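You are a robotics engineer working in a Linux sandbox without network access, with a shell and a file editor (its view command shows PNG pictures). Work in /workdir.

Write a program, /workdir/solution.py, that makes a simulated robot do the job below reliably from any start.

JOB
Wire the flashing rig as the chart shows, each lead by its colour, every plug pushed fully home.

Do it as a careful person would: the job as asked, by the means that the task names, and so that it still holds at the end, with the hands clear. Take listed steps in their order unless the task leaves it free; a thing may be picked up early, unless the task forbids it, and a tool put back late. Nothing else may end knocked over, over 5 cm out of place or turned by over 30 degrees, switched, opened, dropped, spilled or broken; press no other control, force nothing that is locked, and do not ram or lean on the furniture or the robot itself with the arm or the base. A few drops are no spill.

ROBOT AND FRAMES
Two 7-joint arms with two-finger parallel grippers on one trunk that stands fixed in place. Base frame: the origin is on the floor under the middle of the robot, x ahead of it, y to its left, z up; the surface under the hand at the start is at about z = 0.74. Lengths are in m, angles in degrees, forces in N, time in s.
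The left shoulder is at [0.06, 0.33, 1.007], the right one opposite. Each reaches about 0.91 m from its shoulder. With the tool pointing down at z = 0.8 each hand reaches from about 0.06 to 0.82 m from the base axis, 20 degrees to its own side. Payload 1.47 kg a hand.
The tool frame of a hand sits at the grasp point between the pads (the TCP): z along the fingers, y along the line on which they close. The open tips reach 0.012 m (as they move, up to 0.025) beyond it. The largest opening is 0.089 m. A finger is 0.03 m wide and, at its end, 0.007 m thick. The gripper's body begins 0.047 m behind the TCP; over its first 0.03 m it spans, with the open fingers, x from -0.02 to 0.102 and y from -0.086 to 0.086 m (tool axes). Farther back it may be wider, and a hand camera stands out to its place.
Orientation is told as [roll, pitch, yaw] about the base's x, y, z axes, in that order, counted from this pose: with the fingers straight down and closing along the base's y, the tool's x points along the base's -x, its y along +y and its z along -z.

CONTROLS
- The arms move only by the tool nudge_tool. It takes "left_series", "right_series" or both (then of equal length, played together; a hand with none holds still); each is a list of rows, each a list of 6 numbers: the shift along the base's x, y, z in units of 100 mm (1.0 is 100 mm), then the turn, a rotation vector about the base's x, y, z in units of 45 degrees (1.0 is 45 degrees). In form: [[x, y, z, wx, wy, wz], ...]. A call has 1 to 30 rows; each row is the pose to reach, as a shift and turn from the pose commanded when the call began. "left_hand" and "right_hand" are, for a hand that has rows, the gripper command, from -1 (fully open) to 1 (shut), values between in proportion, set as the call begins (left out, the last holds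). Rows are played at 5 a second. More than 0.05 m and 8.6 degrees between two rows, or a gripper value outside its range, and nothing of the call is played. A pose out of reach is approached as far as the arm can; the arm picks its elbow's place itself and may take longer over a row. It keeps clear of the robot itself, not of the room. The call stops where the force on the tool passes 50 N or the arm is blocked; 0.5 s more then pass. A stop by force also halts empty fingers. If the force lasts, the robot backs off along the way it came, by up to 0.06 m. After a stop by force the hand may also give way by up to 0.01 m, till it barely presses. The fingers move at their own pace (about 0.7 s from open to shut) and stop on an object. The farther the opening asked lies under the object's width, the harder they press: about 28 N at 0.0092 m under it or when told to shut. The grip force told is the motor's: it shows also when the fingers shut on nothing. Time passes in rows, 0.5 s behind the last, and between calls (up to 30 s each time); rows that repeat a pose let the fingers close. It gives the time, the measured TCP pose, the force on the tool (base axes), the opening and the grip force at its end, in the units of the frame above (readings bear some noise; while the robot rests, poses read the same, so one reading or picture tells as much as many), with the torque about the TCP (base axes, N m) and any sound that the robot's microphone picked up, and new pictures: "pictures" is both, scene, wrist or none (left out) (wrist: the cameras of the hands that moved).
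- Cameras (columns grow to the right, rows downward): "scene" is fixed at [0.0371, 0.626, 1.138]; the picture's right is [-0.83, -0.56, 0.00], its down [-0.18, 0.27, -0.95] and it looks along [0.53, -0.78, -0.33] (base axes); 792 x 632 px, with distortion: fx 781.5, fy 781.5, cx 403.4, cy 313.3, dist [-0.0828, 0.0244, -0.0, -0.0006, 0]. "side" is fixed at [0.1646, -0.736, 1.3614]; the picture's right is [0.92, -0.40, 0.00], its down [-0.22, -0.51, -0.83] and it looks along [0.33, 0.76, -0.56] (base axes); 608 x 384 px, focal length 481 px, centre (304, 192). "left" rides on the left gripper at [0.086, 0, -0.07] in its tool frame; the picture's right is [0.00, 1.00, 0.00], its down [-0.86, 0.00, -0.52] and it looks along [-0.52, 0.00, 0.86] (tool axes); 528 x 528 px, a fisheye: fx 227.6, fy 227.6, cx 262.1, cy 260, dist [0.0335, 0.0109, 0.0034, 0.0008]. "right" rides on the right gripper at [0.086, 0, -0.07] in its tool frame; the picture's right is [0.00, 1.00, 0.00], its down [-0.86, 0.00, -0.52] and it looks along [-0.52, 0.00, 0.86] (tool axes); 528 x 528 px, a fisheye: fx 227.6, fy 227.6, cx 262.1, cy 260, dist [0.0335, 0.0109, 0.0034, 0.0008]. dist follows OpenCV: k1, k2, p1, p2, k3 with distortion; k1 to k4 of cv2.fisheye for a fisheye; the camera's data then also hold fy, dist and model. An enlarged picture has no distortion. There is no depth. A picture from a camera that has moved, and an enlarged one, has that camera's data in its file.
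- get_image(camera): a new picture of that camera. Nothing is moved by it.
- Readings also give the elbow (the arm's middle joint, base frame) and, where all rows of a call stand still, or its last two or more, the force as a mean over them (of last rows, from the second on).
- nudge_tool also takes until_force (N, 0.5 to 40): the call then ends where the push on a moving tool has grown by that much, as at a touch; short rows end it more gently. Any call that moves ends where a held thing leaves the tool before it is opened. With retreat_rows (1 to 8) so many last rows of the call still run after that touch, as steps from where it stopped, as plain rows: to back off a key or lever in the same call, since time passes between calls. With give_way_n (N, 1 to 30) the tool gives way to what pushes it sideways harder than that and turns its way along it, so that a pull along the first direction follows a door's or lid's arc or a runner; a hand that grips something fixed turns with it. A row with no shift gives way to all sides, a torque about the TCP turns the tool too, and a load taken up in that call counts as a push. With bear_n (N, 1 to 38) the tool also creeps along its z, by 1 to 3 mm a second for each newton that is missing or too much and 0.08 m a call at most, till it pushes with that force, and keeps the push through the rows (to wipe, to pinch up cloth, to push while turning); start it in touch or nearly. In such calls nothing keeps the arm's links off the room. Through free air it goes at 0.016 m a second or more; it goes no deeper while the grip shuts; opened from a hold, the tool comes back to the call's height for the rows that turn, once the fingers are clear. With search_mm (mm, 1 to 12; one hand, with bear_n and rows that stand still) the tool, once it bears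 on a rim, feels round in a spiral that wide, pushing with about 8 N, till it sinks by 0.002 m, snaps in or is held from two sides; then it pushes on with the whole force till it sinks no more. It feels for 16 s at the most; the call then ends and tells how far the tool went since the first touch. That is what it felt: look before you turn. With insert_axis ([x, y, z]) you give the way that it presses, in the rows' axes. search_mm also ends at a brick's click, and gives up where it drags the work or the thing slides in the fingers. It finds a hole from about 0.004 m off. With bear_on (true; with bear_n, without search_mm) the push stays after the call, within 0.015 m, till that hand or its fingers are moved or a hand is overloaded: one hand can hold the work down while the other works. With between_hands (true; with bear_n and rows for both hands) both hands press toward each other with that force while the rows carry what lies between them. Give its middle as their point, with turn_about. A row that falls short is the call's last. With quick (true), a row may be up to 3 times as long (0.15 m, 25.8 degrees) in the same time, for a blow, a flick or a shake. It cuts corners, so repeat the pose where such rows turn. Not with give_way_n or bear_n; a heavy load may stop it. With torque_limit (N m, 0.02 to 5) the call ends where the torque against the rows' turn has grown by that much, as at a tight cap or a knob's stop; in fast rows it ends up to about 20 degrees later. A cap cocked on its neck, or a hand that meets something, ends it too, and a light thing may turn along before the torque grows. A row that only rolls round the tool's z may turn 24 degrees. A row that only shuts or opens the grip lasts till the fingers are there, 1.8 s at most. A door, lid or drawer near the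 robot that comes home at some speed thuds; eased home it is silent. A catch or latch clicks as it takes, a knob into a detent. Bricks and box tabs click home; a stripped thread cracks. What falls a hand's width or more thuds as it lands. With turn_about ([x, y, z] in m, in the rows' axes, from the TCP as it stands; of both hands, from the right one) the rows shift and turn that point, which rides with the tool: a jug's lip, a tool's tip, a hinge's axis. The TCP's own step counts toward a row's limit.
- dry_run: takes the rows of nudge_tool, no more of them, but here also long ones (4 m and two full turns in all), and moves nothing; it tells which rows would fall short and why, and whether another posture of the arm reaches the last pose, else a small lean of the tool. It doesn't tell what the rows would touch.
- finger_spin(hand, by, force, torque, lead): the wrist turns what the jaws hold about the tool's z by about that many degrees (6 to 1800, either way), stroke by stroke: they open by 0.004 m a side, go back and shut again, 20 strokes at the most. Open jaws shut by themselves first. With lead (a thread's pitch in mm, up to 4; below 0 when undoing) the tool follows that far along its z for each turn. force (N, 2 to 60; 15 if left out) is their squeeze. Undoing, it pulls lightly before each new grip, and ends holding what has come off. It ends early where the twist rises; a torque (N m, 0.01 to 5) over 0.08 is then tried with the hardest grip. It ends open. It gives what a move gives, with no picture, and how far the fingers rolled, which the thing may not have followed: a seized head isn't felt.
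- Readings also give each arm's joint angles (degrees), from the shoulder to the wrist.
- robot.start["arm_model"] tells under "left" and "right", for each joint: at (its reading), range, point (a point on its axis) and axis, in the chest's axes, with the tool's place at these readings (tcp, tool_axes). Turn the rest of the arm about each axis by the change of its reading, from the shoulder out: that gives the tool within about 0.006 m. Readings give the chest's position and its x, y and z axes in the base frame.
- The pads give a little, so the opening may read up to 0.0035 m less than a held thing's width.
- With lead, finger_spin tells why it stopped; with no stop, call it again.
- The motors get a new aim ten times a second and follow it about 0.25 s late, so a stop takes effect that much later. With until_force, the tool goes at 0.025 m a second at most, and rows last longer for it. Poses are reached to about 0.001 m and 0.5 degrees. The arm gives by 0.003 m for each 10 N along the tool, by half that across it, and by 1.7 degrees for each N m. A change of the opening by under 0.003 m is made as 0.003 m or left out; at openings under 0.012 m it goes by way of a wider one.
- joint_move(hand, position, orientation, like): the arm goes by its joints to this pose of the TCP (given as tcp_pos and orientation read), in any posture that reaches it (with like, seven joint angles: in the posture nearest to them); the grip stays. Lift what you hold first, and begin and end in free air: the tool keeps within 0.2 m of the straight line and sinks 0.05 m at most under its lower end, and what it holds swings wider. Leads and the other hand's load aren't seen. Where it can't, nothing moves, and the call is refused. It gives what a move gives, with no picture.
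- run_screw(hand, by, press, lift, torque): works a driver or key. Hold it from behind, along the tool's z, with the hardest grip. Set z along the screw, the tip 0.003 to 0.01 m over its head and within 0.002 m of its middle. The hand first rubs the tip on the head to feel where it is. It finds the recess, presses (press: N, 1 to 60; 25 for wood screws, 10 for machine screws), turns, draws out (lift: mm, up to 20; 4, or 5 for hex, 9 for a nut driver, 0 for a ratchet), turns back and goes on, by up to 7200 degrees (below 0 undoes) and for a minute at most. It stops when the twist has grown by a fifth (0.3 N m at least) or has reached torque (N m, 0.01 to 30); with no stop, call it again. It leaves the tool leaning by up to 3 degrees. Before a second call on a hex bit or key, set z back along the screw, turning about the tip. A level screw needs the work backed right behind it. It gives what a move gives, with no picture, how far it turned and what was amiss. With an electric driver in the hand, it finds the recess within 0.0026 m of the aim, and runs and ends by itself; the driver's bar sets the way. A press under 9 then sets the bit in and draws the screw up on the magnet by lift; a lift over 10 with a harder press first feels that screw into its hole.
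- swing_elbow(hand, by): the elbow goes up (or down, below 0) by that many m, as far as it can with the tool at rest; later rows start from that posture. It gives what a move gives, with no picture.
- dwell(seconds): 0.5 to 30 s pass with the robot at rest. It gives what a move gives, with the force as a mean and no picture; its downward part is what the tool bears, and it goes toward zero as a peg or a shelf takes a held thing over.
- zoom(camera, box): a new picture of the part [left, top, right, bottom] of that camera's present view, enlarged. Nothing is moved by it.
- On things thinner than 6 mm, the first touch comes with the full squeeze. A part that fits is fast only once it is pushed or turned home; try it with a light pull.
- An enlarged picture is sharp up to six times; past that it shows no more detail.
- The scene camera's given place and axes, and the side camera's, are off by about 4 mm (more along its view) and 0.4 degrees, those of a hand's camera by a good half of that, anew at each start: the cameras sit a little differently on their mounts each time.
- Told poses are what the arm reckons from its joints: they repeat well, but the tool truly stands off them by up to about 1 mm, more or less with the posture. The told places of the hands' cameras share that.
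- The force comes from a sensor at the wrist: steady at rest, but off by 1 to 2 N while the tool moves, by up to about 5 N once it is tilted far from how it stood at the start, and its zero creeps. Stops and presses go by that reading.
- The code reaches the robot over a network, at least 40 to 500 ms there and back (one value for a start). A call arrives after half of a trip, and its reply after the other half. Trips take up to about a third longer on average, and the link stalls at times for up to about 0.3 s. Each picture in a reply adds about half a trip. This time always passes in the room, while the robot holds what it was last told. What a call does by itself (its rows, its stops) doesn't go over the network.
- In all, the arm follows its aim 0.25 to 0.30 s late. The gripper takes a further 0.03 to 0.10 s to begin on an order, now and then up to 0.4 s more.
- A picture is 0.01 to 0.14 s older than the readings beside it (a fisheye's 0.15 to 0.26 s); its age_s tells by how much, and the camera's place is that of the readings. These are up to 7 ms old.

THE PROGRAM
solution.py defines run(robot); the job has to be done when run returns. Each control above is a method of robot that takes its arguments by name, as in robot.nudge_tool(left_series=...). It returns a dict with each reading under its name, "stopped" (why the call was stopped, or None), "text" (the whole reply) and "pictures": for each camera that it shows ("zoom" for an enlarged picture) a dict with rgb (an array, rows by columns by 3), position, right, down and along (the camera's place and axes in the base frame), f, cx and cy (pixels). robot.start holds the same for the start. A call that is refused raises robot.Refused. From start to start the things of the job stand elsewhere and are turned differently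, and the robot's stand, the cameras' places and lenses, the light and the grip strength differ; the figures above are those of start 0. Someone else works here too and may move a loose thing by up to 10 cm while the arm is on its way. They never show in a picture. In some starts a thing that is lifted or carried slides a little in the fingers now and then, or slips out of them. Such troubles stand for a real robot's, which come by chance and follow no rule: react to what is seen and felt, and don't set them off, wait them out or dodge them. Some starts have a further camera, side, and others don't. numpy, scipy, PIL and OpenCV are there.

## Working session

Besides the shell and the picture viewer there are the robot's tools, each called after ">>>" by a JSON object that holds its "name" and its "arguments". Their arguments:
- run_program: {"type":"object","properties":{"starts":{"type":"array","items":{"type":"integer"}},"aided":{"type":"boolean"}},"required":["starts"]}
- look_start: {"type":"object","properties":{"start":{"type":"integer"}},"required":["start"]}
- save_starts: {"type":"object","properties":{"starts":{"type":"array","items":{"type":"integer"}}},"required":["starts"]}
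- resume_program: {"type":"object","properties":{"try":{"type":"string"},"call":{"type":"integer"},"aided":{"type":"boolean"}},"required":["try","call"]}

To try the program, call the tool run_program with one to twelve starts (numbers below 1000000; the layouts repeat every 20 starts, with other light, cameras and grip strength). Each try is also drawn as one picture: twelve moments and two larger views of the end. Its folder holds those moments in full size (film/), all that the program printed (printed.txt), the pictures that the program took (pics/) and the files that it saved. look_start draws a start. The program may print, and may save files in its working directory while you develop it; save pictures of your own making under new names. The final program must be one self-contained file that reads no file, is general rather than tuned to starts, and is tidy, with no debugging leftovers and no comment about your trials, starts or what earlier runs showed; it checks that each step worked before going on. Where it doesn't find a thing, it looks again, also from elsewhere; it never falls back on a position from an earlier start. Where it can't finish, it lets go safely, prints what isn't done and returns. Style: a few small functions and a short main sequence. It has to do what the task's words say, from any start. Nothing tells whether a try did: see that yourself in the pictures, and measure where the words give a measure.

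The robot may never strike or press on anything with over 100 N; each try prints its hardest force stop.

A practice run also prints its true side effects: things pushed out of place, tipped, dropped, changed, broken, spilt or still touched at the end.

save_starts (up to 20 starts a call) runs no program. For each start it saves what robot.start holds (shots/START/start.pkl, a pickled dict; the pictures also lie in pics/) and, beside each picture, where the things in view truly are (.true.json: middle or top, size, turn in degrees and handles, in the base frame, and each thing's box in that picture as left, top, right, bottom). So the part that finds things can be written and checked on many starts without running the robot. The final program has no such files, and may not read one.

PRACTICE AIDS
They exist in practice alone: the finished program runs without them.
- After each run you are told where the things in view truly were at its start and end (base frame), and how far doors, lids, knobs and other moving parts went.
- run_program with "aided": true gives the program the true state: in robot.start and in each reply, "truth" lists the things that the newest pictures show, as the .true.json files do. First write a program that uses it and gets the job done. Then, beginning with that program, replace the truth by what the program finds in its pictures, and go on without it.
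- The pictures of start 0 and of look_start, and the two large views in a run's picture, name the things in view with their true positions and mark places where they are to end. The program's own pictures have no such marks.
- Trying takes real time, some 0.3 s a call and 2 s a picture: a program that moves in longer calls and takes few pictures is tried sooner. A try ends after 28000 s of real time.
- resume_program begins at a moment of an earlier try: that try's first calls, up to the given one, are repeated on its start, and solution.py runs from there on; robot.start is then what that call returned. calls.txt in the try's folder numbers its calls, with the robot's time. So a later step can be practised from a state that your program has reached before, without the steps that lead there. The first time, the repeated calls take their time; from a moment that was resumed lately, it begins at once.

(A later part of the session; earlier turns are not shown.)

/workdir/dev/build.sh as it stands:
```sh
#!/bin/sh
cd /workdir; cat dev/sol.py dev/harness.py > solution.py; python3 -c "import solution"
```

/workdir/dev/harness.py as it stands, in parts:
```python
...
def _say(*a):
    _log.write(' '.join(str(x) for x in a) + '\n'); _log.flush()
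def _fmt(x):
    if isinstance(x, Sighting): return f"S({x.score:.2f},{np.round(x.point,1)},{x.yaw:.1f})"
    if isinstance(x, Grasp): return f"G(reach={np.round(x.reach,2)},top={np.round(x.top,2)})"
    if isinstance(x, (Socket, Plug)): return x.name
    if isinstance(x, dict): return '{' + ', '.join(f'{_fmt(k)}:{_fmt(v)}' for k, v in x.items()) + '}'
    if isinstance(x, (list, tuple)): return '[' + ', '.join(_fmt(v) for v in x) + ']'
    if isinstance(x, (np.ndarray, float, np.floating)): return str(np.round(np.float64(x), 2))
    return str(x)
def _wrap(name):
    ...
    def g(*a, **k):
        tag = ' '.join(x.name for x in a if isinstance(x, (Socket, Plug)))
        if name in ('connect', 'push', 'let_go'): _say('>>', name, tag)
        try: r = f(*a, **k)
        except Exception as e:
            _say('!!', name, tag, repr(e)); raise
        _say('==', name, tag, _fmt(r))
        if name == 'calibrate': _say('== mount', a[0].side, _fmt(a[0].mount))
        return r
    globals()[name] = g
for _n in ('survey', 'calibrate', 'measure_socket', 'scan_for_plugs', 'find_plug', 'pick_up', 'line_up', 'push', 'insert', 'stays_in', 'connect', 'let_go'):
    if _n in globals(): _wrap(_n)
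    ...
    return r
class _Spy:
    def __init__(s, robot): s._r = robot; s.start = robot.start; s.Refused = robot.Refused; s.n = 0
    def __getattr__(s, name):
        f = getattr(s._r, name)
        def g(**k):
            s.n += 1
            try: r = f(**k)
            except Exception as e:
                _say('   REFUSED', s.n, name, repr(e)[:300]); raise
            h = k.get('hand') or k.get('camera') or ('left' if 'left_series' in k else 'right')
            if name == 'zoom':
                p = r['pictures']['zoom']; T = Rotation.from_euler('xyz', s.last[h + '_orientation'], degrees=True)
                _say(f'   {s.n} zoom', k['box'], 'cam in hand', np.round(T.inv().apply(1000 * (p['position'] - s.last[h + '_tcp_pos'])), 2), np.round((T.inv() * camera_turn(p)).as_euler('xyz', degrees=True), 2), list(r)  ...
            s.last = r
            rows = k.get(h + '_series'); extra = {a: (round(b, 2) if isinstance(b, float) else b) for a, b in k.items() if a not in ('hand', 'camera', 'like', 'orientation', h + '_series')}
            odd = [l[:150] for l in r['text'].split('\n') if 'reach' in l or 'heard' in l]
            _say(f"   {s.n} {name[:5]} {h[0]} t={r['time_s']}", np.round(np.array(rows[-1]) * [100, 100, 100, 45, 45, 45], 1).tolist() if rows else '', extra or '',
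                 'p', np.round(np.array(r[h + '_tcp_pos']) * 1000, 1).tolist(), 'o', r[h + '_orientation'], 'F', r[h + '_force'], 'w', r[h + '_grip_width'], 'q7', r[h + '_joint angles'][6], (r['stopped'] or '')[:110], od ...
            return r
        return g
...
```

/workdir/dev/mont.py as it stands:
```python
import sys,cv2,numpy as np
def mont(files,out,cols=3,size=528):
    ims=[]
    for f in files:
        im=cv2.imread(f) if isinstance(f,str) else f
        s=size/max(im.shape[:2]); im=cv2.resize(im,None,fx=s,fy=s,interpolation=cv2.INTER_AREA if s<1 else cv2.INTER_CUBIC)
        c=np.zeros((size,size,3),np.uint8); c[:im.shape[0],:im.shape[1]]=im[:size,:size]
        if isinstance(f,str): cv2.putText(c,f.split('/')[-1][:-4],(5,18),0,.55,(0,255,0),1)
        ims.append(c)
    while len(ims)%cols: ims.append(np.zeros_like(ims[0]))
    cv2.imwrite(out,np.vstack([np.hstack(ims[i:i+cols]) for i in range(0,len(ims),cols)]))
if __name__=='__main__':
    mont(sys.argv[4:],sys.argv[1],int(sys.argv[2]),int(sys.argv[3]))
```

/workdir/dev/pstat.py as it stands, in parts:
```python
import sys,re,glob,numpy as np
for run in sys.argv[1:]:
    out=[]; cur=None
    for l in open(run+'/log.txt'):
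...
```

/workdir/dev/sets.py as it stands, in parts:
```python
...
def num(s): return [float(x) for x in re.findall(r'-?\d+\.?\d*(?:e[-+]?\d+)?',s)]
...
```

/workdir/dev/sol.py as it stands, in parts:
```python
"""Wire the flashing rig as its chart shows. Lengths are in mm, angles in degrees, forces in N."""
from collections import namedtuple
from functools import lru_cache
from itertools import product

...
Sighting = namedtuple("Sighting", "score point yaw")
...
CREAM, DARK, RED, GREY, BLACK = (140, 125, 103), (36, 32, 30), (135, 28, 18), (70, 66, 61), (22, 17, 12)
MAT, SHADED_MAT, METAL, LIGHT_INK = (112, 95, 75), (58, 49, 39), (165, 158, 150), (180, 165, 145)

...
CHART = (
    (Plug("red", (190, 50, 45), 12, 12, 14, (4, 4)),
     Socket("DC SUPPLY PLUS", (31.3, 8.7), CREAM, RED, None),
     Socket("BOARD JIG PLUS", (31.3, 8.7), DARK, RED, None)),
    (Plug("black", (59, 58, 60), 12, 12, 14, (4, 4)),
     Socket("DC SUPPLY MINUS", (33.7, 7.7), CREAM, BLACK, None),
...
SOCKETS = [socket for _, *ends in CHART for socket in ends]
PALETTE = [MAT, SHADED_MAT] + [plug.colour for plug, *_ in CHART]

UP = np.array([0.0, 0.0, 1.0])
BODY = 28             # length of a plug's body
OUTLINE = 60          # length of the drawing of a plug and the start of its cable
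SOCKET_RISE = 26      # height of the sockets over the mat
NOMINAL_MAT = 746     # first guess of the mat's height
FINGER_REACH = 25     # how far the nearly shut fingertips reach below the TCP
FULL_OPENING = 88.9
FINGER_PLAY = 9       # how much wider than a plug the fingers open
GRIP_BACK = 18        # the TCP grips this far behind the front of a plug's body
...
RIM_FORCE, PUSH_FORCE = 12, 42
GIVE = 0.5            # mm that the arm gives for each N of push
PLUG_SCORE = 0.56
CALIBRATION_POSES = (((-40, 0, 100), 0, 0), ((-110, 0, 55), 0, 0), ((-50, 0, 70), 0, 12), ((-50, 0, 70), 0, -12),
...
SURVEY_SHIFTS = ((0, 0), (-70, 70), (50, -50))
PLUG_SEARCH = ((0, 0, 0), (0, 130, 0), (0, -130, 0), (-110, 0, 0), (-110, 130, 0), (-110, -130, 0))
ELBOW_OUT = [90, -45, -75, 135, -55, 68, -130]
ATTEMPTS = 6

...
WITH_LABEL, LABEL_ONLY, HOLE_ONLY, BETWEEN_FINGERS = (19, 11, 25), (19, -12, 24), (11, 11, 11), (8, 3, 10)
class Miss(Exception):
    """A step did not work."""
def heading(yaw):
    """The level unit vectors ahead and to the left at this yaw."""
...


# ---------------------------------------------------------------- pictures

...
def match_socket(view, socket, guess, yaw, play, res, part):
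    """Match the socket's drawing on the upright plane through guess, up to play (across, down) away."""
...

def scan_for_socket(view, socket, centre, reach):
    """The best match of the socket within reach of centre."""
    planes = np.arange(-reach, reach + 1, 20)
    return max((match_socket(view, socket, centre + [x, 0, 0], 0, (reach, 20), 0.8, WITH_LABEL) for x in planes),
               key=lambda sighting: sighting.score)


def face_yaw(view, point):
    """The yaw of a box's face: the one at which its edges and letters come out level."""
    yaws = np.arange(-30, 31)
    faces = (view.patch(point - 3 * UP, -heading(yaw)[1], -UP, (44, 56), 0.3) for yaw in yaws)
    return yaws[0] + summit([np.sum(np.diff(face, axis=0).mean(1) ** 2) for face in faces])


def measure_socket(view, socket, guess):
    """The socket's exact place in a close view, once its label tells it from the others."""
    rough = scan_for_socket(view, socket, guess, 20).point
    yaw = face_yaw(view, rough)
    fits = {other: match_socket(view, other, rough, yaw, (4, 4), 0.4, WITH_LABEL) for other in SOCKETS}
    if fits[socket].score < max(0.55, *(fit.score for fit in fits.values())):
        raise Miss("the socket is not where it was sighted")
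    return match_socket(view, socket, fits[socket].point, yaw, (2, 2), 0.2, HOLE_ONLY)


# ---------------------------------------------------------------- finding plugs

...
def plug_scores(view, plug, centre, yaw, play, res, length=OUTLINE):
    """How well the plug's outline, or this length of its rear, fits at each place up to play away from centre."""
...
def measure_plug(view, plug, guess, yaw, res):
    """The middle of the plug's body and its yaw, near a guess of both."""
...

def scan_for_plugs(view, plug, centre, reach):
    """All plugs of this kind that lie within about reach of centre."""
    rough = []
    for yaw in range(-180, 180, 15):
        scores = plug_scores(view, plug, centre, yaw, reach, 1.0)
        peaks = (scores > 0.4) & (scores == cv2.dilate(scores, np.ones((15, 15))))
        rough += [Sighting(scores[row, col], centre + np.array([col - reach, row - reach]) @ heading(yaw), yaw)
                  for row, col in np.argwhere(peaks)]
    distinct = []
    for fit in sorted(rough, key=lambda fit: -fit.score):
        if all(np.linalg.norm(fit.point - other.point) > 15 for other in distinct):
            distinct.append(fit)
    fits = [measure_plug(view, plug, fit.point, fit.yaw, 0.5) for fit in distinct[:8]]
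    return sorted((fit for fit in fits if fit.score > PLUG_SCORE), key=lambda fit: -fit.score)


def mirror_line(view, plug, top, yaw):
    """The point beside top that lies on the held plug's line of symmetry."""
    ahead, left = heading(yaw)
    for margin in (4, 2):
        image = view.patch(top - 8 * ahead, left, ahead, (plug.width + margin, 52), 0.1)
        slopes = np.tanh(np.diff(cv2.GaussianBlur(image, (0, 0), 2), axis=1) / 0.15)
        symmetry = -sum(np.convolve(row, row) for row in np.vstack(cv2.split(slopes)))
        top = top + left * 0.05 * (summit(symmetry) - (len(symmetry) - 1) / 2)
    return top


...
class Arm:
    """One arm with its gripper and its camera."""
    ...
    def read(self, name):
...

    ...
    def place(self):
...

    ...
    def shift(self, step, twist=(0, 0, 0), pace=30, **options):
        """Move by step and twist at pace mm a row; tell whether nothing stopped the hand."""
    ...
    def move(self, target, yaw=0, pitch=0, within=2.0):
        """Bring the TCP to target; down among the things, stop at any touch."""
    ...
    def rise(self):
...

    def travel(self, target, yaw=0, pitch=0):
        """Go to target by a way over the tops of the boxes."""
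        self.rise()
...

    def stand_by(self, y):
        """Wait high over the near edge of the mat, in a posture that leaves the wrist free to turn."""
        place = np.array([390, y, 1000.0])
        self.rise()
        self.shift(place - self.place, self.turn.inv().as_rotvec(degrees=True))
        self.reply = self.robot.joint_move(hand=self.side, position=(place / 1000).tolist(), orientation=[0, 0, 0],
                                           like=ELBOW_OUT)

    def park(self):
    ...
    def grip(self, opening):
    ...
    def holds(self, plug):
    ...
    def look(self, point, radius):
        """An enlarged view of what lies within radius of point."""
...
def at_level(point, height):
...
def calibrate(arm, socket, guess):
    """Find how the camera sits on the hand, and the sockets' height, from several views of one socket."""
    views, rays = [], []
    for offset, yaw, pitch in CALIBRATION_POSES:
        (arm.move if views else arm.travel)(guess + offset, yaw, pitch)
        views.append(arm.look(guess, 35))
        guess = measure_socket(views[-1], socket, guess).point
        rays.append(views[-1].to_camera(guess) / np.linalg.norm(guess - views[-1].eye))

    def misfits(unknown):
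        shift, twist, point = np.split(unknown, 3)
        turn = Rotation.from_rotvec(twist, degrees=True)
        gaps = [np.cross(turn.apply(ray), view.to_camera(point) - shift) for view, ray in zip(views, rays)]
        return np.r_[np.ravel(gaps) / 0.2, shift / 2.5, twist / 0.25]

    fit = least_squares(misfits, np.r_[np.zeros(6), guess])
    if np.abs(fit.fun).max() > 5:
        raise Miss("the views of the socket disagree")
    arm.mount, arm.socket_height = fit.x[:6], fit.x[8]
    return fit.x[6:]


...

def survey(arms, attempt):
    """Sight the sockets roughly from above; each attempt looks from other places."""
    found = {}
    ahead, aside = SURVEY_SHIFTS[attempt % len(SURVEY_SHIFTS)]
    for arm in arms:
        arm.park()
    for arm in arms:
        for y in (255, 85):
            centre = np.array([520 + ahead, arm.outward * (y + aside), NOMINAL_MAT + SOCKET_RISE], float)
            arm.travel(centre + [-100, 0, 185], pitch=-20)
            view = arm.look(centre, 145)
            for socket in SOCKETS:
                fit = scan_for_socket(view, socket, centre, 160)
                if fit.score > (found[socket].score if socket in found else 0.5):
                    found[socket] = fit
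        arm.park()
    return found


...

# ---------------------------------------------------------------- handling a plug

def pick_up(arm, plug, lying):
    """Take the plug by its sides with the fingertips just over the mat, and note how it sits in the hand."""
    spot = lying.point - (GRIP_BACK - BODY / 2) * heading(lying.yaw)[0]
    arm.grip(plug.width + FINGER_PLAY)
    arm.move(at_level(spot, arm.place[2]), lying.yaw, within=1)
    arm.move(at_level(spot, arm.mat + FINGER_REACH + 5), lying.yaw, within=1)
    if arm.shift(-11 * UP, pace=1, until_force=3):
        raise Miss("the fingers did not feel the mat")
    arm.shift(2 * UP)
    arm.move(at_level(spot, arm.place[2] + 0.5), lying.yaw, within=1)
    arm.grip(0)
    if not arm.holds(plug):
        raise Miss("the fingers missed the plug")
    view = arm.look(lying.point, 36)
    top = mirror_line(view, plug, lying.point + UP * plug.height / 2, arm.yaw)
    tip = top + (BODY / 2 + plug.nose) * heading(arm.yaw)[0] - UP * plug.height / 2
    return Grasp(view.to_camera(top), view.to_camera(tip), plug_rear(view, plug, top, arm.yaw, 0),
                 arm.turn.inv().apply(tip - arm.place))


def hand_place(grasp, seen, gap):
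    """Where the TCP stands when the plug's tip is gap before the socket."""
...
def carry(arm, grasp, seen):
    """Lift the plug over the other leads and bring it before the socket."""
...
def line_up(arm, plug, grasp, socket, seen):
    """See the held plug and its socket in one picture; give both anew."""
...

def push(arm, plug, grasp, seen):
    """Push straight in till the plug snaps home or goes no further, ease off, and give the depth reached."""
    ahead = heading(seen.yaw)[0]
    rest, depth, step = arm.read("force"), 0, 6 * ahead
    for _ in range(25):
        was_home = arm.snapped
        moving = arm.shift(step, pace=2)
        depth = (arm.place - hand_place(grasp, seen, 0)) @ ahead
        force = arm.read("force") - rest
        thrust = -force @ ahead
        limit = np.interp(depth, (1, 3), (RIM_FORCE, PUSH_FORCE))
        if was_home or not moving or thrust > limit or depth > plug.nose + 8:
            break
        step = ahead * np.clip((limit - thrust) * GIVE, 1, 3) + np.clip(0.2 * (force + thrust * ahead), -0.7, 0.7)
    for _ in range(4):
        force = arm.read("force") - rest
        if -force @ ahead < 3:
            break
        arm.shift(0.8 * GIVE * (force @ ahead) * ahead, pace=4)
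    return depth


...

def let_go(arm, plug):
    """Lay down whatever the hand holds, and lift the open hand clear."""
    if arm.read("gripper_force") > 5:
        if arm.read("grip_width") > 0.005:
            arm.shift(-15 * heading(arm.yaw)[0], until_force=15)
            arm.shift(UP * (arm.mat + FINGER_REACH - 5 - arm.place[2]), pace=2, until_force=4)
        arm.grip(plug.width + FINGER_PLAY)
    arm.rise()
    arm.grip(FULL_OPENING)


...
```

```bash
cd /workdir; python3 - <<'E'
s=open('dev/sol.py').read()
s=s.replace('MAT, SHADED_MAT, METAL, LIGHT_INK = (112, 95, 75), (58, 49, 39)','MAT, METAL, LIGHT_INK = (112, 95, 75)').replace('PALETTE = [MAT, SHADED_MAT] +','PALETTE = [MAT] +')
s=s.replace('PLUG_SCORE = 0.56','PLUG_SCORE = 0.68')
def rep(a,b,new):
    global s
    i=s.index(a); j=s.index(b,i) if b else len(s); s=s[:i]+new+s[j:]
rep('def scan_for_socket','def face_yaw','''def scan_for_socket(view, socket, centre, reach, part):
    """The best match of the socket within reach of centre."""
    planes = np.arange(-reach, reach + 1, 20)
    return max((match_socket(view, socket, centre + [x, 0, 0], 0, (reach, 20), 0.8, part) for x in planes),
               key=lambda sighting: sighting.score)


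''')
rep('def measure_socket','# ------','''def measure_socket(view, socket, guess):
    """The socket's place in a close view: by its label, which tells it from the others, and exactly by its hole."""
    rough = scan_for_socket(view, socket, guess, 20, LABEL_ONLY).point
    yaw = face_yaw(view, rough)
    labels = {other: match_socket(view, other, rough, yaw, (4, 4), 0.4, LABEL_ONLY) for other in SOCKETS}
    if labels[socket].score < max(0.55, *(label.score for label in labels.values())):
        raise Miss("the socket is not where it was sighted")
    return labels[socket], match_socket(view, socket, labels[socket].point, yaw, (3, 3), 0.2, HOLE_ONLY)


''')
rep('def scan_for_plugs','def mirror_line','''def scan_for_plugs(view, plug, centre, reach, far_x):
    """All plugs of this kind that lie within about reach of centre and short of far_x."""
    rough = []
    for yaw in range(-180, 180, 15):
        scores = plug_scores(view, plug, centre, yaw, reach, 1.0)
        peaks = (scores > 0.5) & (scores == cv2.dilate(scores, np.ones((15, 15))))
        rough += [Sighting(scores[row, col], centre + np.array([col - reach, row - reach]) @ heading(yaw), yaw)
                  for row, col in np.argwhere(peaks)]
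    distinct = []
    for fit in sorted(rough, key=lambda fit: -fit.score):
        if fit.point[0] < far_x and all(np.linalg.norm(fit.point - other.point) > 15 for other in distinct):
            distinct.append(fit)
    fits = [measure_plug(view, plug, fit.point, fit.yaw, 0.5) for fit in distinct[:5]]
    return [fit for fit in fits if fit.score > PLUG_SCORE]


''')
s=s.replace('''        self.reply = self.robot.joint_move(hand=self.side, position=(place / 1000).tolist(), orientation=[0, 0, 0],
                                           like=ELBOW_OUT)
''','''        with suppress(self.robot.Refused):
            self.reply = self.robot.joint_move(hand=self.side, position=(place / 1000).tolist(),
                                               orientation=[0, 0, 0], like=ELBOW_OUT)
''')
s=s.replace('from collections import namedtuple\n','from collections import namedtuple\nfrom contextlib import suppress\n')
s=s.replace('guess = measure_socket(views[-1], socket, guess).point','guess = measure_socket(views[-1], socket, guess)[1].point')
rep('def survey','# ---------------------------------------------------------------- handling','''def survey(arms, sockets, attempt):
    """Sight these sockets roughly from above; each attempt looks from other places."""
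    found = {}
    ahead, aside = SURVEY_SHIFTS[attempt % len(SURVEY_SHIFTS)]
    for arm in arms:
        arm.park()
    for arm in arms:
        for y in (255, 85):
            centre = np.array([520 + ahead, arm.outward * (y + aside), NOMINAL_MAT + SOCKET_RISE], float)
            arm.travel(centre + [-100, 0, 185], pitch=-20)
            view = arm.look(centre, 145)
            for socket in sockets:
                fit = scan_for_socket(view, socket, centre, 160, WITH_LABEL)
                if fit.score > (found[socket].score if socket in found else 0.5):
                    found[socket] = fit
        arm.park()
    return found


def inspect_socket(arm, plug, socket, guess):
    """Measure the socket from close by; also give the gap to the body of the plug in it, or None if it is empty."""
    if arm.socket_height is None:
        guess = calibrate(arm, socket, guess)
    guess = at_level(guess, arm.socket_height)
    arm.travel(guess + [-45, 0, 50])
    view = arm.look(guess + [-10, 0, 0], 45)
    label, hole = measure_socket(view, socket, guess)
    ahead, left = heading(label.yaw)
    body = match_plug(view, plug, label.point - 20 * ahead, label.yaw, 12, 0.25, length=22)
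    if hole.score > max(body.score, 0.65):
        return hole, None
    if body.score < 0.6 or abs((body.point - label.point) @ left) > 4:
        raise Miss("neither the hole nor a plug in it can be made out")
    return label, max(0, (label.point - body.point) @ ahead - BODY / 2)


def loose_plugs(arm, plug, seen, side):
    """Yield the plugs of this lead that lie before the boxes, the one on the socket's side of the lead first."""
    for offset in PLUG_SEARCH:
        centre = at_level(seen.point + [-75, 0, 0] + offset, arm.mat + plug.height / 2)
        with suppress(Miss):
            arm.travel(centre + [20, 0, 150])
            fits = scan_for_plugs(arm.look(centre, 140), plug, centre, 125, seen.point[0] - 15)
            yield from sorted(fits, key=lambda fit: -side * fit.point[1])


def find_plug(arm, plug, seen, side):
    """Measure a loose plug of this lead from close by."""
    for rough in loose_plugs(arm, plug, seen, side):
        arm.travel(at_level(rough.point, arm.mat + 90), rough.yaw)
        lying = measure_plug(arm.look(rough.point, 45), plug, rough.point, rough.yaw, 0.25)
        if lying.score > PLUG_SCORE:
            return lying
    raise Miss("no loose plug is in sight")


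''')
s=s.replace('arm.shift(-11 * UP, pace=1, until_force=3)','arm.shift(-11 * UP, pace=0.5, until_force=3)')
rep('def push','def let_go','''def push(arm, plug, mouth, yaw):
    """Push straight in till the plug snaps home or goes no further, ease off, and give the depth reached.

    mouth is where the TCP stands when the plug's tip is at the socket's mouth.
    """
    ahead = heading(yaw)[0]
    rest, depth, step = arm.read("force"), 0, 6 * ahead
    arm.snapped = False
    for _ in range(25):
        was_home = arm.snapped
        moving = arm.shift(step, pace=2)
        depth = (arm.place - mouth) @ ahead
        force = arm.read("force") - rest
        thrust = -force @ ahead
        limit = np.interp(depth, (1, 3), (RIM_FORCE, PUSH_FORCE))
        if was_home or not moving or thrust > limit or depth > plug.nose + 8:
            break
        step = ahead * np.clip((limit - thrust) * GIVE, 1, 3) + np.clip(0.2 * (force + thrust * ahead), -0.7, 0.7)
    for _ in range(4):
        force = arm.read("force") - rest
        if -force @ ahead < 3:
            break
        arm.shift(0.8 * GIVE * (force @ ahead) * ahead, pace=4)
    return depth


def insert(arm, plug, grasp, socket, seen):
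    """Push the held plug into its socket, and tell whether it snapped home."""
    for lift in (0, 1, -1):
        grasp, seen = line_up(arm, plug, grasp, socket, seen)
        arm.move(hand_place(grasp, seen, 2.5) + lift * UP, seen.yaw, within=0.35)
        if push(arm, plug, hand_place(grasp, seen, 0), seen.yaw) > 3 or arm.snapped:
            return arm.snapped
    raise Miss("the plug did not enter")


def push_home(arm, plug, seen, gap):
    """Take the plug that stands in the socket anew, and push it in as far as it goes."""
    ahead = heading(seen.yaw)[0]
    flush = seen.point - (GRIP_BACK + 2) * ahead + 16 * UP
    arm.move(at_level(flush - gap * ahead, arm.place[2]), seen.yaw, within=1)
    arm.grip(plug.width + FINGER_PLAY)
    arm.move(flush - gap * ahead, seen.yaw, within=0.6)
    arm.grip(0)
    if not arm.holds(plug):
        raise Miss("the fingers missed the plug")
    push(arm, plug, flush - plug.nose * ahead, seen.yaw)


def release(arm, plug):
    """Open the fingers just off the plug, and lift them clear."""
    arm.grip(plug.width + FINGER_PLAY)
    arm.rise()
    arm.grip(FULL_OPENING)


''')
rep('def let_go',None,'''def lay_down(arm, plug):
    """Put a plug that is still in the fingers on the mat, clear of the boxes."""
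    if arm.read("gripper_force") > 5 and arm.read("grip_width") > 0.005:
        arm.shift(-15 * heading(arm.yaw)[0], until_force=15)
        arm.shift(UP * (arm.mat + FINGER_REACH - 5 - arm.place[2]), pace=2, until_force=4)
    release(arm, plug)


# ---------------------------------------------------------------- the job

def call_arm(arms, point):
    """Bring the arm on the point's side near it, and have the other one out of its way."""
    arm, idle = arms if point[1] > 0 else arms[::-1]
    idle.park()
    if abs(arm.place[1] - point[1]) > 30:
        arm.stand_by(point[1])
    return arm


def connect(arms, sighted, pressed, plug, socket, side):
    """Look at the socket and do what is missing, till its plug has been pressed home and is seen flush."""
    arm = arms[0]
    for attempt in range(ATTEMPTS):
        try:
            if socket not in sighted:
                sighted.update(survey(arms, [other for other in SOCKETS if other not in sighted], attempt))
            if socket not in sighted:
                raise Miss("the socket is not in sight")
            sighting = sighted.pop(socket)
            arm = call_arm(arms, sighting.point)
            seen, gap = inspect_socket(arm, plug, socket, sighting.point)
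            sighted[socket] = sighting
            if gap is None:
                pressed.discard(socket)
                grasp = pick_up(arm, plug, find_plug(arm, plug, seen, side))
                carry(arm, grasp, seen)
                if insert(arm, plug, grasp, socket, seen):
                    pressed.add(socket)
            elif gap > 1 or socket not in pressed:
                push_home(arm, plug, seen, gap)
                pressed.add(socket)
            else:
                return True
            release(arm, plug)
        except (Miss, arm.robot.Refused) as trouble:
            print(f"{plug.name} lead to {socket.name}: {trouble}")
            lay_down(arm, plug)
    return False


def run(robot):
    arms = [Arm(robot, "left"), Arm(robot, "right")]
    sighted, pressed = {}, set()
    # The second round checks that every plug still holds, and makes up for what is missing.
    for _ in range(2):
        undone = [f"{plug.name} lead to {socket.name}" for plug, *ends in CHART for socket, side in zip(ends, (1, -1))
                  if not connect(arms, sighted, pressed, plug, socket, side)]
    for arm in arms:
        arm.park()
    print("Not done: " + ", ".join(undone) if undone else "All eight plugs are home.")
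''')
s=s.replace('ATTEMPTS = 6','ATTEMPTS = 7')
open('dev/sol.py','w').write(s)
h=open('dev/harness.py').read()
h=h.replace("'insert', 'stays_in', 'connect', 'let_go')","'insert', 'inspect_socket', 'push_home', 'connect', 'lay_down')").replace("('connect', 'push', 'let_go')","('connect', 'push', 'lay_down', 'push_home')")
h=h.replace("class _Spy:","""_mq = match_plug
def match_plug(view, plug, guess, yaw, play, res, length=OUTLINE):
    r = _mq(view, plug, guess, yaw, play, res, length)
    if length < OUTLINE: _say('== rear', plug.name, _fmt(r), 'gap', round(float(6 - (r.point - guess)[0]), 2))
    return r
np.set_printoptions(suppress=True)
class _Spy:""")
open('dev/harness.py','w').write(h)
E
sh dev/build.sh
```

```text
(no output)
```

>>> {"name": "run_program", "arguments": {"starts": [23,25,26,27,28,30]}}

```text
start 23: the program ran to its end; ended at 702 s after 434 calls; force stops 0; side effects: none; picture: runs/017_start23/film.png
truly, at the start (base frame, m): red lead middle [0.383, 0.236, 0.749]; red plug middle [0.48, 0.281, 0.752], turned -90.0 degrees; red plug middle [0.48, 0.189, 0.752], turned -90.0 degrees; black lead middle [0.382, 0.095, 0.749]; black plug middle [0.479, 0.141, 0.752], turned -90.0 degrees; black plug middle [0.478, 0.049, 0.752], turned -90.0 degrees; yellow lead middle [0.381, -0.044, 0.749]; yellow plug middle [0.477, 0.001, 0.752], turned -90.0 degrees; yellow plug middle [0.477, -0.091, 0.752], turned -90.0 degrees; white lead middle [0.38, -0.185, 0.749]; white plug middle [0.474, -0.139, 0.751], turned -90.0 degrees; white plug middle [0.474, -0.231, 0.751], turned -90.0 degrees; bench supply middle [0.592, 0.229, 0.785], turned -90.0 degrees; board jig middle [0.59, 0.061, 0.778], turned -90.0 degrees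; brown work mat middle [0.478, 0.025, 0.747], turned -90.0 degrees; service box middle [0.589, -0.091, 0.774], turned -90.0 degrees
truly, at the end (base frame, m): red lead middle [0.441, 0.153, 0.76]; red plug middle [0.532, 0.229, 0.772], turned -90.0 degrees; red plug middle [0.531, 0.074, 0.772], turned -91.0 degrees; black lead middle [0.436, 0.155, 0.759]; black plug middle [0.532, 0.189, 0.772], turned -91.0 degrees; black plug middle [0.531, 0.116, 0.772], turned -90.0 degrees; yellow lead middle [0.434, -0.026, 0.76]; yellow plug middle [0.53, 0.011, 0.772], turned -91.0 degrees; yellow plug middle [0.529, -0.067, 0.772], turned -90.0 degrees; white lead middle [0.434, -0.158, 0.76]; white plug middle [0.527, -0.114, 0.772], turned -91.0 degrees; white plug middle [0.526, -0.204, 0.772], turned -90.0 degrees; bench supply middle [0.594, 0.229, 0.785], turned -90.0 degrees; mini computer middle [0.591, -0.204, 0.774], turned -90.0 degrees; service box middle [0.592, -0.091, 0.774], turned -90.0 degrees
All eight plugs are home.

start 25: the program ran to its end; ended at 750 s after 468 calls; force stops 0; side effects: none; picture: runs/017_start25/film.png
truly, at the start (base frame, m): red lead middle [0.386, 0.222, 0.749]; red plug middle [0.482, 0.269, 0.752], turned -90.0 degrees; red plug middle [0.482, 0.177, 0.752], turned -90.0 degrees; black lead middle [0.387, 0.082, 0.749]; black plug middle [0.483, 0.129, 0.752], turned -90.0 degrees; black plug middle [0.484, 0.037, 0.752], turned -90.0 degrees; yellow lead middle [0.388, -0.058, 0.749]; yellow plug middle [0.483, -0.011, 0.752], turned -90.0 degrees; yellow plug middle [0.484, -0.103, 0.752], turned -90.0 degrees; white lead middle [0.389, -0.198, 0.749]; white plug middle [0.483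, -0.151, 0.751], turned -90.0 degrees; white plug middle [0.483, -0.243, 0.751], turned -90.0 degrees; bench supply middle [0.594, 0.219, 0.785], turned -90.0 degrees; service box middle [0.597, -0.101, 0.774], turned -90.0 degrees; brown work mat middle [0.484, 0.013, 0.747], turned -90.0 degrees; mini computer middle [0.598, -0.214, 0.774], turned -90.0 degrees
truly, at the end (base frame, m): red lead middle [0.444, 0.14, 0.76]; red plug middle [0.534, 0.218, 0.772], turned -89.0 degrees; red plug middle [0.536, 0.064, 0.772], turned -90.0 degrees; black lead middle [0.439, 0.144, 0.759]; black plug middle [0.535, 0.178, 0.772], turned -90.0 degrees; black plug middle [0.535, 0.106, 0.772], turned -90.0 degrees; yellow lead middle [0.441, -0.038, 0.76]; yellow plug middle [0.536, 0.0, 0.772], turned -90.0 degrees; yellow plug middle [0.536, -0.077, 0.772], turned -89.0 degrees; white lead middle [0.442, -0.171, 0.76]; white plug middle [0.535, -0.125, 0.772], turned -90.0 degrees; white plug middle [0.536, -0.215, 0.772], turned -89.0 degrees; bench supply middle [0.596, 0.219, 0.785], turned -89.0 degrees; mini computer middle [0.6, -0.214, 0.774], turned -89.0 degrees; service box middle [0.599, -0.101, 0.774], turned -90.0 degrees
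black lead to BOARD JIG MINUS: the plug slid in the fingers
All eight plugs are home.

start 26: the program ran to its end; ended at 698 s after 442 calls; force stops 0; side effects: none; picture: runs/017_start26/film.png
truly, at the start (base frame, m): red lead middle [0.383, 0.235, 0.749]; red plug middle [0.48, 0.281, 0.752], turned -90.0 degrees; red plug middle [0.48, 0.189, 0.752], turned -90.0 degrees; black lead middle [0.384, 0.095, 0.749]; black plug middle [0.48, 0.141, 0.752], turned -90.0 degrees; black plug middle [0.48, 0.049, 0.752], turned -90.0 degrees; yellow lead middle [0.383, -0.045, 0.749]; yellow plug middle [0.479, 0.001, 0.752], turned -90.0 degrees; yellow plug middle [0.48, -0.091, 0.752], turned -90.0 degrees; white lead middle [0.384, -0.185, 0.749]; white plug middle [0.478, -0.139, 0.751], turned -90.0 degrees; white plug middle [0.478, -0.231, 0.751], turned -90.0 degrees; bench supply middle [0.592, 0.23, 0.785], turned -90.0 degrees; board jig middle [0.592, 0.062, 0.778], turned -90.0 degrees; brown work mat middle [0.48, 0.025, 0.747], turned -90.0 degrees; service box middle [0.592, -0.09, 0.774], turned -90.0 degrees
truly, at the end (base frame, m): red lead middle [0.441, 0.153, 0.76]; red plug middle [0.532, 0.23, 0.772], turned -89.0 degrees; red plug middle [0.532, 0.075, 0.772], turned -90.0 degrees; black lead middle [0.436, 0.155, 0.759]; black plug middle [0.532, 0.19, 0.772], turned -90.0 degrees; black plug middle [0.532, 0.117, 0.772], turned -90.0 degrees; yellow lead middle [0.436, -0.026, 0.76]; yellow plug middle [0.532, 0.012, 0.772], turned -91.0 degrees; yellow plug middle [0.532, -0.066, 0.772], turned -89.0 degrees; white lead middle [0.437, -0.158, 0.76]; white plug middle [0.53, -0.114, 0.772], turned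 -90.0 degrees; white plug middle [0.53, -0.204, 0.772], turned -89.0 degrees; bench supply middle [0.594, 0.23, 0.785], turned -90.0 degrees; mini computer middle [0.594, -0.203, 0.774], turned -89.0 degrees; service box middle [0.594, -0.09, 0.774], turned -90.0 degrees
All eight plugs are home.

start 27: the program ran to its end; ended at 733 s after 447 calls; force stops 0; side effects: none; picture: runs/017_start27/film.png
truly, at the start (base frame, m): red lead middle [0.289, 0.224, 0.749]; red plug middle [0.386, 0.27, 0.752], turned -90.0 degrees; red plug middle [0.386, 0.178, 0.752], turned -90.0 degrees; black lead middle [0.29, 0.084, 0.749]; black plug middle [0.386, 0.13, 0.752], turned -90.0 degrees; black plug middle [0.386, 0.038, 0.752], turned -90.0 degrees; yellow lead middle [0.29, -0.056, 0.749]; yellow plug middle [0.385, -0.01, 0.752], turned -90.0 degrees; yellow plug middle [0.386, -0.102, 0.752], turned -90.0 degrees; white lead middle [0.29, -0.196, 0.749]; white plug middle [0.384, -0.15, 0.751], turned -90.0 degrees; white plug middle [0.384, -0.242, 0.751], turned -90.0 degrees; bench supply middle [0.498, 0.22, 0.785], turned -90.0 degrees; mini computer middle [0.498, -0.213, 0.774], turned -90.0 degrees; service box middle [0.498, -0.1, 0.774], turned -90.0 degrees; board jig middle [0.498, 0.052, 0.778], turned -90.0 degrees
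truly, at the end (base frame, m): red lead middle [0.348, 0.142, 0.76]; red plug middle [0.438, 0.219, 0.772], turned -89.0 degrees; red plug middle [0.439, 0.065, 0.772], turned -90.0 degrees; black lead middle [0.343, 0.145, 0.759]; black plug middle [0.438, 0.179, 0.772], turned -90.0 degrees; black plug middle [0.439, 0.107, 0.772], turned -90.0 degrees; yellow lead middle [0.343, -0.037, 0.759]; yellow plug middle [0.438, 0.002, 0.772], turned -90.0 degrees; yellow plug middle [0.438, -0.077, 0.772], turned -89.0 degrees; white lead middle [0.344, -0.169, 0.76]; white plug middle [0.436, -0.125, 0.772], turned -90.0 degrees; white plug middle [0.437, -0.214, 0.772], turned -90.0 degrees; bench supply middle [0.5, 0.219, 0.785], turned -90.0 degrees; mini computer middle [0.501, -0.213, 0.774], turned -90.0 degrees; service box middle [0.501, -0.101, 0.774], turned -90.0 degrees; board jig middle [0.501, 0.052, 0.778], turned -90.0 degrees
All eight plugs are home.

start 28: the program ran to its end; ended at 717 s after 436 calls; force stops 0; side effects: none; picture: runs/017_start28/film.png
truly, at the start (base frame, m): red lead middle [0.437, 0.235, 0.749]; red plug middle [0.534, 0.281, 0.752], turned -90.0 degrees; red plug middle [0.534, 0.189, 0.752], turned -90.0 degrees; black lead middle [0.438, 0.095, 0.749]; black plug middle [0.534, 0.141, 0.752], turned -90.0 degrees; black plug middle [0.534, 0.049, 0.752], turned -90.0 degrees; yellow lead middle [0.438, -0.045, 0.749]; yellow plug middle [0.534, 0.001, 0.752], turned -90.0 degrees; yellow plug middle [0.534, -0.091, 0.752], turned -90.0 degrees; white lead middle [0.438, -0.185, 0.749]; white plug middle [0.532, -0.139, 0.751], turned -90.0 degrees; white plug middle [0.532, -0.231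, 0.751], turned -90.0 degrees; bench supply middle [0.646, 0.23, 0.785], turned -90.0 degrees; mini computer middle [0.646, -0.203, 0.774], turned -90.0 degrees; service box middle [0.646, -0.09, 0.774], turned -90.0 degrees; brown work mat middle [0.534, 0.025, 0.747], turned -90.0 degrees
truly, at the end (base frame, m): red lead middle [0.495, 0.152, 0.76]; red plug middle [0.586, 0.229, 0.772], turned -89.0 degrees; red plug middle [0.587, 0.075, 0.772], turned -90.0 degrees; black lead middle [0.491, 0.155, 0.759]; black plug middle [0.586, 0.19, 0.772], turned -90.0 degrees; black plug middle [0.587, 0.117, 0.772], turned -90.0 degrees; yellow lead middle [0.491, -0.026, 0.76]; yellow plug middle [0.586, 0.012, 0.772], turned -90.0 degrees; yellow plug middle [0.586, -0.066, 0.772], turned -89.0 degrees; white lead middle [0.491, -0.158, 0.76]; white plug middle [0.584, -0.114, 0.772], turned -90.0 degrees; white plug middle [0.584, -0.203, 0.772], turned -90.0 degrees; bench supply middle [0.648, 0.23, 0.785], turned -90.0 degrees; mini computer middle [0.649, -0.203, 0.774], turned -90.0 degrees
All eight plugs are home.

start 30: the program ran to its end; ended at 689 s after 431 calls; force stops 0; side effects: none; picture: runs/017_start30/film.png
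truly, at the start (base frame, m): red lead middle [0.283, 0.285, 0.749]; red plug middle [0.38, 0.331, 0.752], turned -90.0 degrees; red plug middle [0.38, 0.239, 0.752], turned -90.0 degrees; black lead middle [0.284, 0.145, 0.749]; black plug middle [0.38, 0.191, 0.752], turned -90.0 degrees; black plug middle [0.38, 0.099, 0.752], turned -90.0 degrees; yellow lead middle [0.283, 0.005, 0.749]; yellow plug middle [0.379, 0.051, 0.752], turned -90.0 degrees; yellow plug middle [0.379, -0.041, 0.752], turned -90.0 degrees; white lead middle [0.284, -0.135, 0.749]; white plug middle [0.377, -0.089, 0.751], turned -90.0 degrees; white plug middle [0.377, -0.181, 0.751], turned -90.0 degrees; bench supply middle [0.492, 0.28, 0.785], turned -90.0 degrees; board jig middle [0.492, 0.112, 0.778], turned -90.0 degrees; service box middle [0.492, -0.04, 0.774], turned -90.0 degrees; mini computer middle [0.492, -0.153, 0.774], turned -90.0 degrees
truly, at the end (base frame, m): red lead middle [0.341, 0.203, 0.76]; red plug middle [0.432, 0.28, 0.772], turned -90.0 degrees; red plug middle [0.432, 0.125, 0.772], turned -90.0 degrees; black lead middle [0.336, 0.205, 0.759]; black plug middle [0.432, 0.24, 0.772], turned -90.0 degrees; black plug middle [0.432, 0.167, 0.772], turned -90.0 degrees; yellow lead middle [0.336, 0.025, 0.76]; yellow plug middle [0.431, 0.062, 0.772], turned -91.0 degrees; yellow plug middle [0.432, -0.016, 0.772], turned -90.0 degrees; white lead middle [0.337, -0.107, 0.759]; white plug middle [0.43, -0.064, 0.772], turned -90.0 degrees; white plug middle [0.429, -0.153, 0.771], turned -90.0 degrees; bench supply middle [0.494, 0.28, 0.785], turned -90.0 degrees; mini computer middle [0.494, -0.153, 0.774], turned -90.0 degrees; board jig middle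 [0.494, 0.112, 0.778], turned -90.0 degrees; brown work mat middle [0.382, 0.075, 0.747], turned -90.0 degrees
All eight plugs are home.
```

```bash
cd /workdir; cat > dev/summ.py <<'E'
import sys,re,numpy as np
sys.path.insert(0,'/workdir/dev')
from sets import num
for run in sys.argv[1:]:
    lab=[];hole=[];rear=[];rear0=[];gap=[];close=[];sl=[];lk=[];lu=[];sv=[];scan=[];odd=[];H=[];hole1=[];pushes=0;q7=[];mn=[]
    last=None
    for l in open(run+'/log.txt'):
        if l.startswith('== measure_socket'): s=re.findall(r'S\(([-\d.]+)',l); lab.append(float(s[0])); last=float(s[1])
        elif l.startswith('== rear'): r=float(re.findall(r'S\(([-\d.]+)',l)[0]); g=num(l)[-1]
        elif l.startswith('== inspect_socket'):
            if 'None' in l: hole.append(last); rear0.append(r)
            else: hole1.append(last); rear.append(r); gap.append(g)
        elif l.startswith('== close'): close.append(num(l)[0])
        elif l.startswith('== slide'): v=num(l); lk.append(v[0]); sl.append(v[1])
        elif l.startswith('== line_up'): lu.append(float(re.findall(r'S\(([-\d.]+)',l)[0]))
        elif l.startswith('== survey'): sv+= [float(x) for x in re.findall(r'S\(([-\d.]+)',l)]
        elif l.startswith('== calibrate'): H.append(num(l)[-1])
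        elif l.startswith('>> push '): pushes+=1
        elif l.startswith(('!!','>> push_home')) or 'REFUSED' in l or '50 N' in l or 'blocked' in l or 'thud' in l or 'left the' in l or 'Trace' in l: odd.append(l.strip()[:170])
        m=re.search(r'q7 (\S+)',l)
        if m: q7.append(abs(float(m[1])))
    f=lambda v,k=min: f"{k(v):.2f}" if v else '-'
    print(run[5:],'surv',f(sv),'lab',f(lab),'empty',f(hole),f(rear0,max),'full',f(rear),f(hole1,max),'gap',f(gap),f(gap,max),'close',f(close),'like',f(lk),'slide',f([abs(x) for x in sl],max),'lineup',f(lu),'H',H,'pushes',pushes,'q7',max(q7[5:]))
    for o in odd: print('     ',o)
E
python3 dev/summ.py runs/017_*; python3 dev/pstat.py runs/017_*; grep "== slide" runs/017_start25/log.txt | tr '\n' ' '
```

```text
017_start23 surv 0.80 lab 0.87 empty 0.87 0.38 full 0.84 0.63 gap -1.90 0.06 close 0.94 like 0.75 slide 0.13 lineup 0.79 H [771.09, 770.3] pushes 8 q7 157.6
017_start25 surv 0.85 lab 0.86 empty 0.91 0.53 full 0.93 0.63 gap -1.47 -0.23 close 0.94 like 0.73 slide 1.03 lineup 0.80 H [772.06, 770.84] pushes 8 q7 157.3
      !! line_up black BOARD JIG MINUS Miss('the plug slid in the fingers')
      !! insert black BOARD JIG MINUS Miss('the plug slid in the fingers')
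017_start26 surv 0.82 lab 0.83 empty 0.91 0.42 full 0.91 0.64 gap -1.82 -0.39 close 0.94 like 0.81 slide 0.13 lineup 0.76 H [771.02, 769.9] pushes 8 q7 157.9
017_start27 surv 0.64 lab 0.86 empty 0.87 0.36 full 0.89 0.65 gap -1.66 -0.03 close 0.94 like 0.72 slide 0.15 lineup 0.78 H [772.61, 771.45] pushes 8 q7 154.0
017_start28 surv 0.84 lab 0.88 empty 0.91 0.33 full 0.87 0.64 gap -2.29 0.41 close 0.94 like 0.71 slide 0.14 lineup 0.80 H [771.94, 772.03] pushes 8 q7 159.9
017_start30 surv 0.83 lab 0.86 empty 0.90 0.40 full 0.87 0.63 gap -1.55 0.45 close 0.94 like 0.75 slide 0.59 lineup 0.82 H [771.6, 772.22] pushes 8 q7 156.6
runs/017_start23 r:21/24 s8 r:19/22 s6 b:11/13 s6 b:12/20 s5 y:11/13 s3 y:10/14 s4 w:10/10 s4 w:17/19 s6
runs/017_start25 r:15/18 s6 r:13/16 s4 b:14/18 s5 b:28/29 s12 y:15/16 s6 y:11/14 s5 w:8/14 s4 w:14/19 s7
runs/017_start26 r:14/17 s7 r:12/16 s4 b:9/11 s4 b:14/16 s5 y:10/14 s6 y:14/18 s5 w:15/18 s6 w:14/18 s6
runs/017_start27 r:19/20 s7 r:18/19 s7 b:14/16 s8 b:18/22 s7 y:22/24 s10 y:10/11 s6 w:15/22 s6 w:11/14 s5
runs/017_start28 r:18/21 s6 r:22/26 s9 b:14/22 s7 b:12/19 s5 y:10/15 s4 y:16/20 s6 w:9/16 s6 w:14/20 s6
runs/017_start30 r:16/22 s8 r:15/18 s6 b:10/13 s4 b:10/16 s6 y:11/13 s4 y:10/12 s4 w:13/14 s6 w:10/13 s4
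== slide 0.77 0.17 == slide 0.88 -0.01 == slide 0.89 0.01 == slide 0.73 -1.03 == slide 0.83 0.02 == slide 0.91 -0.0 == slide 0.92 0.04 == slide 0.95 -0.06 == slide 0.9 -0.05 
```

View /workdir/runs/017_start25/film.png

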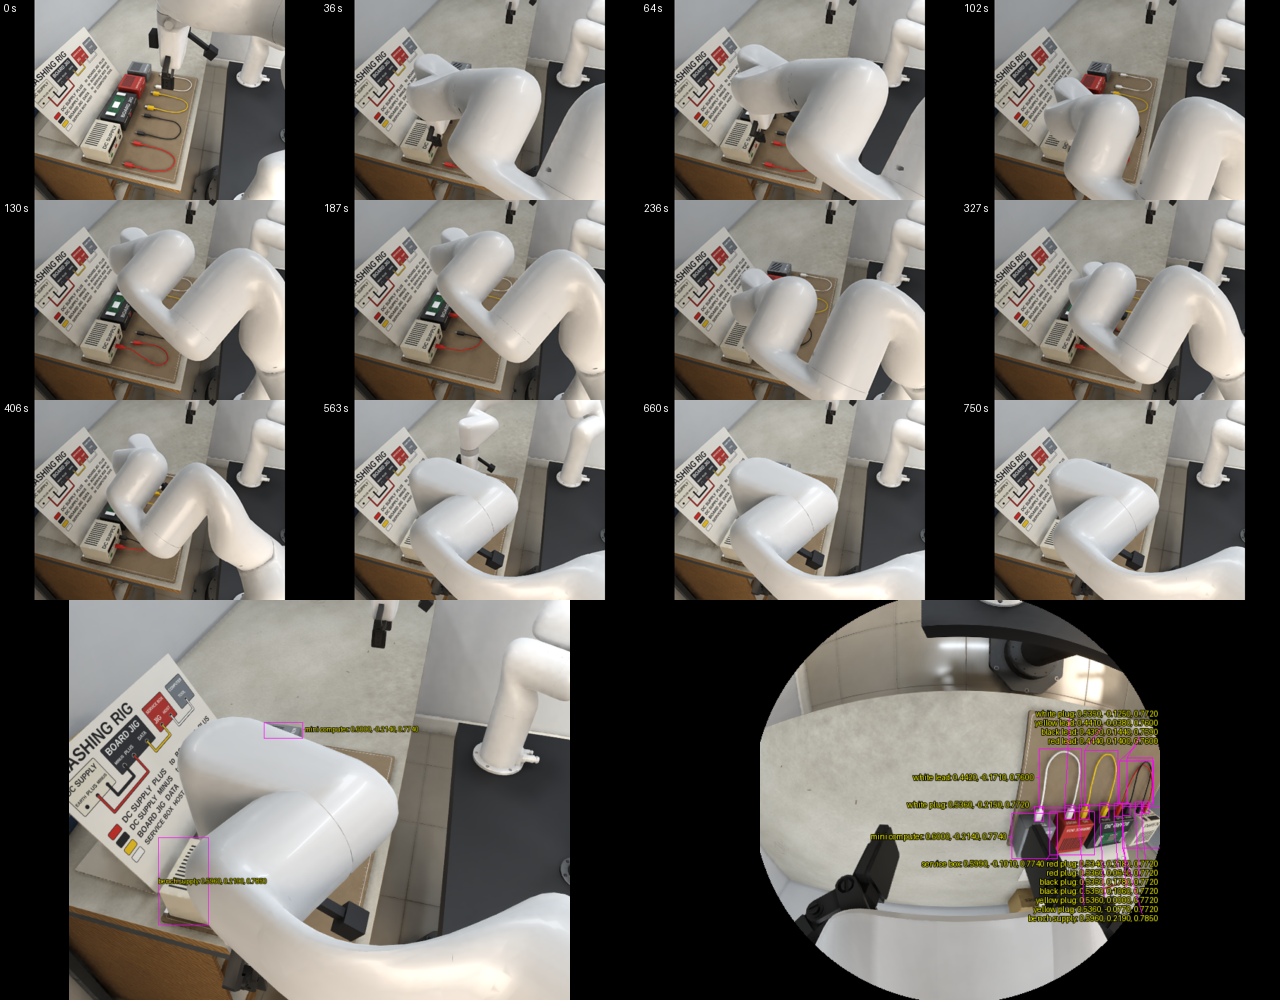

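```bash
cd /workdir; grep "== survey" runs/017_start27/log.txt | cut -c1-600; python3 - <<'E'
import sys,glob; sys.path.insert(0,'dev')
from mont import *
L=sorted(glob.glob('runs/017_start27/pics/*_zoom.png'))[:4]
mont(L,'tmp/m.png',4,400)
E
```

```text
== survey  {DC SUPPLY PLUS:S(0.76,[447.4 217.9 772. ],0.0), DC SUPPLY MINUS:S(0.75,[448.6 178.  772. ],0.0), BOARD JIG PLUS:S(0.70,[448.4  63.1 772. ],0.0), BOARD JIG MINUS:S(0.64,[448.5 105.4 772. ],0.0), BOARD JIG DATA:S(0.76,[446.1  -2.5 772. ],0.0), SERVICE BOX HOST:S(0.84,[ 446.  -125.9  772. ],0.0), COMPUTER TOOL:S(0.85,[ 445.9 -215.1  772. ],0.0), SERVICE BOX JIG:S(0.84,[446.1 -78.2 772. ],0.0)}
```

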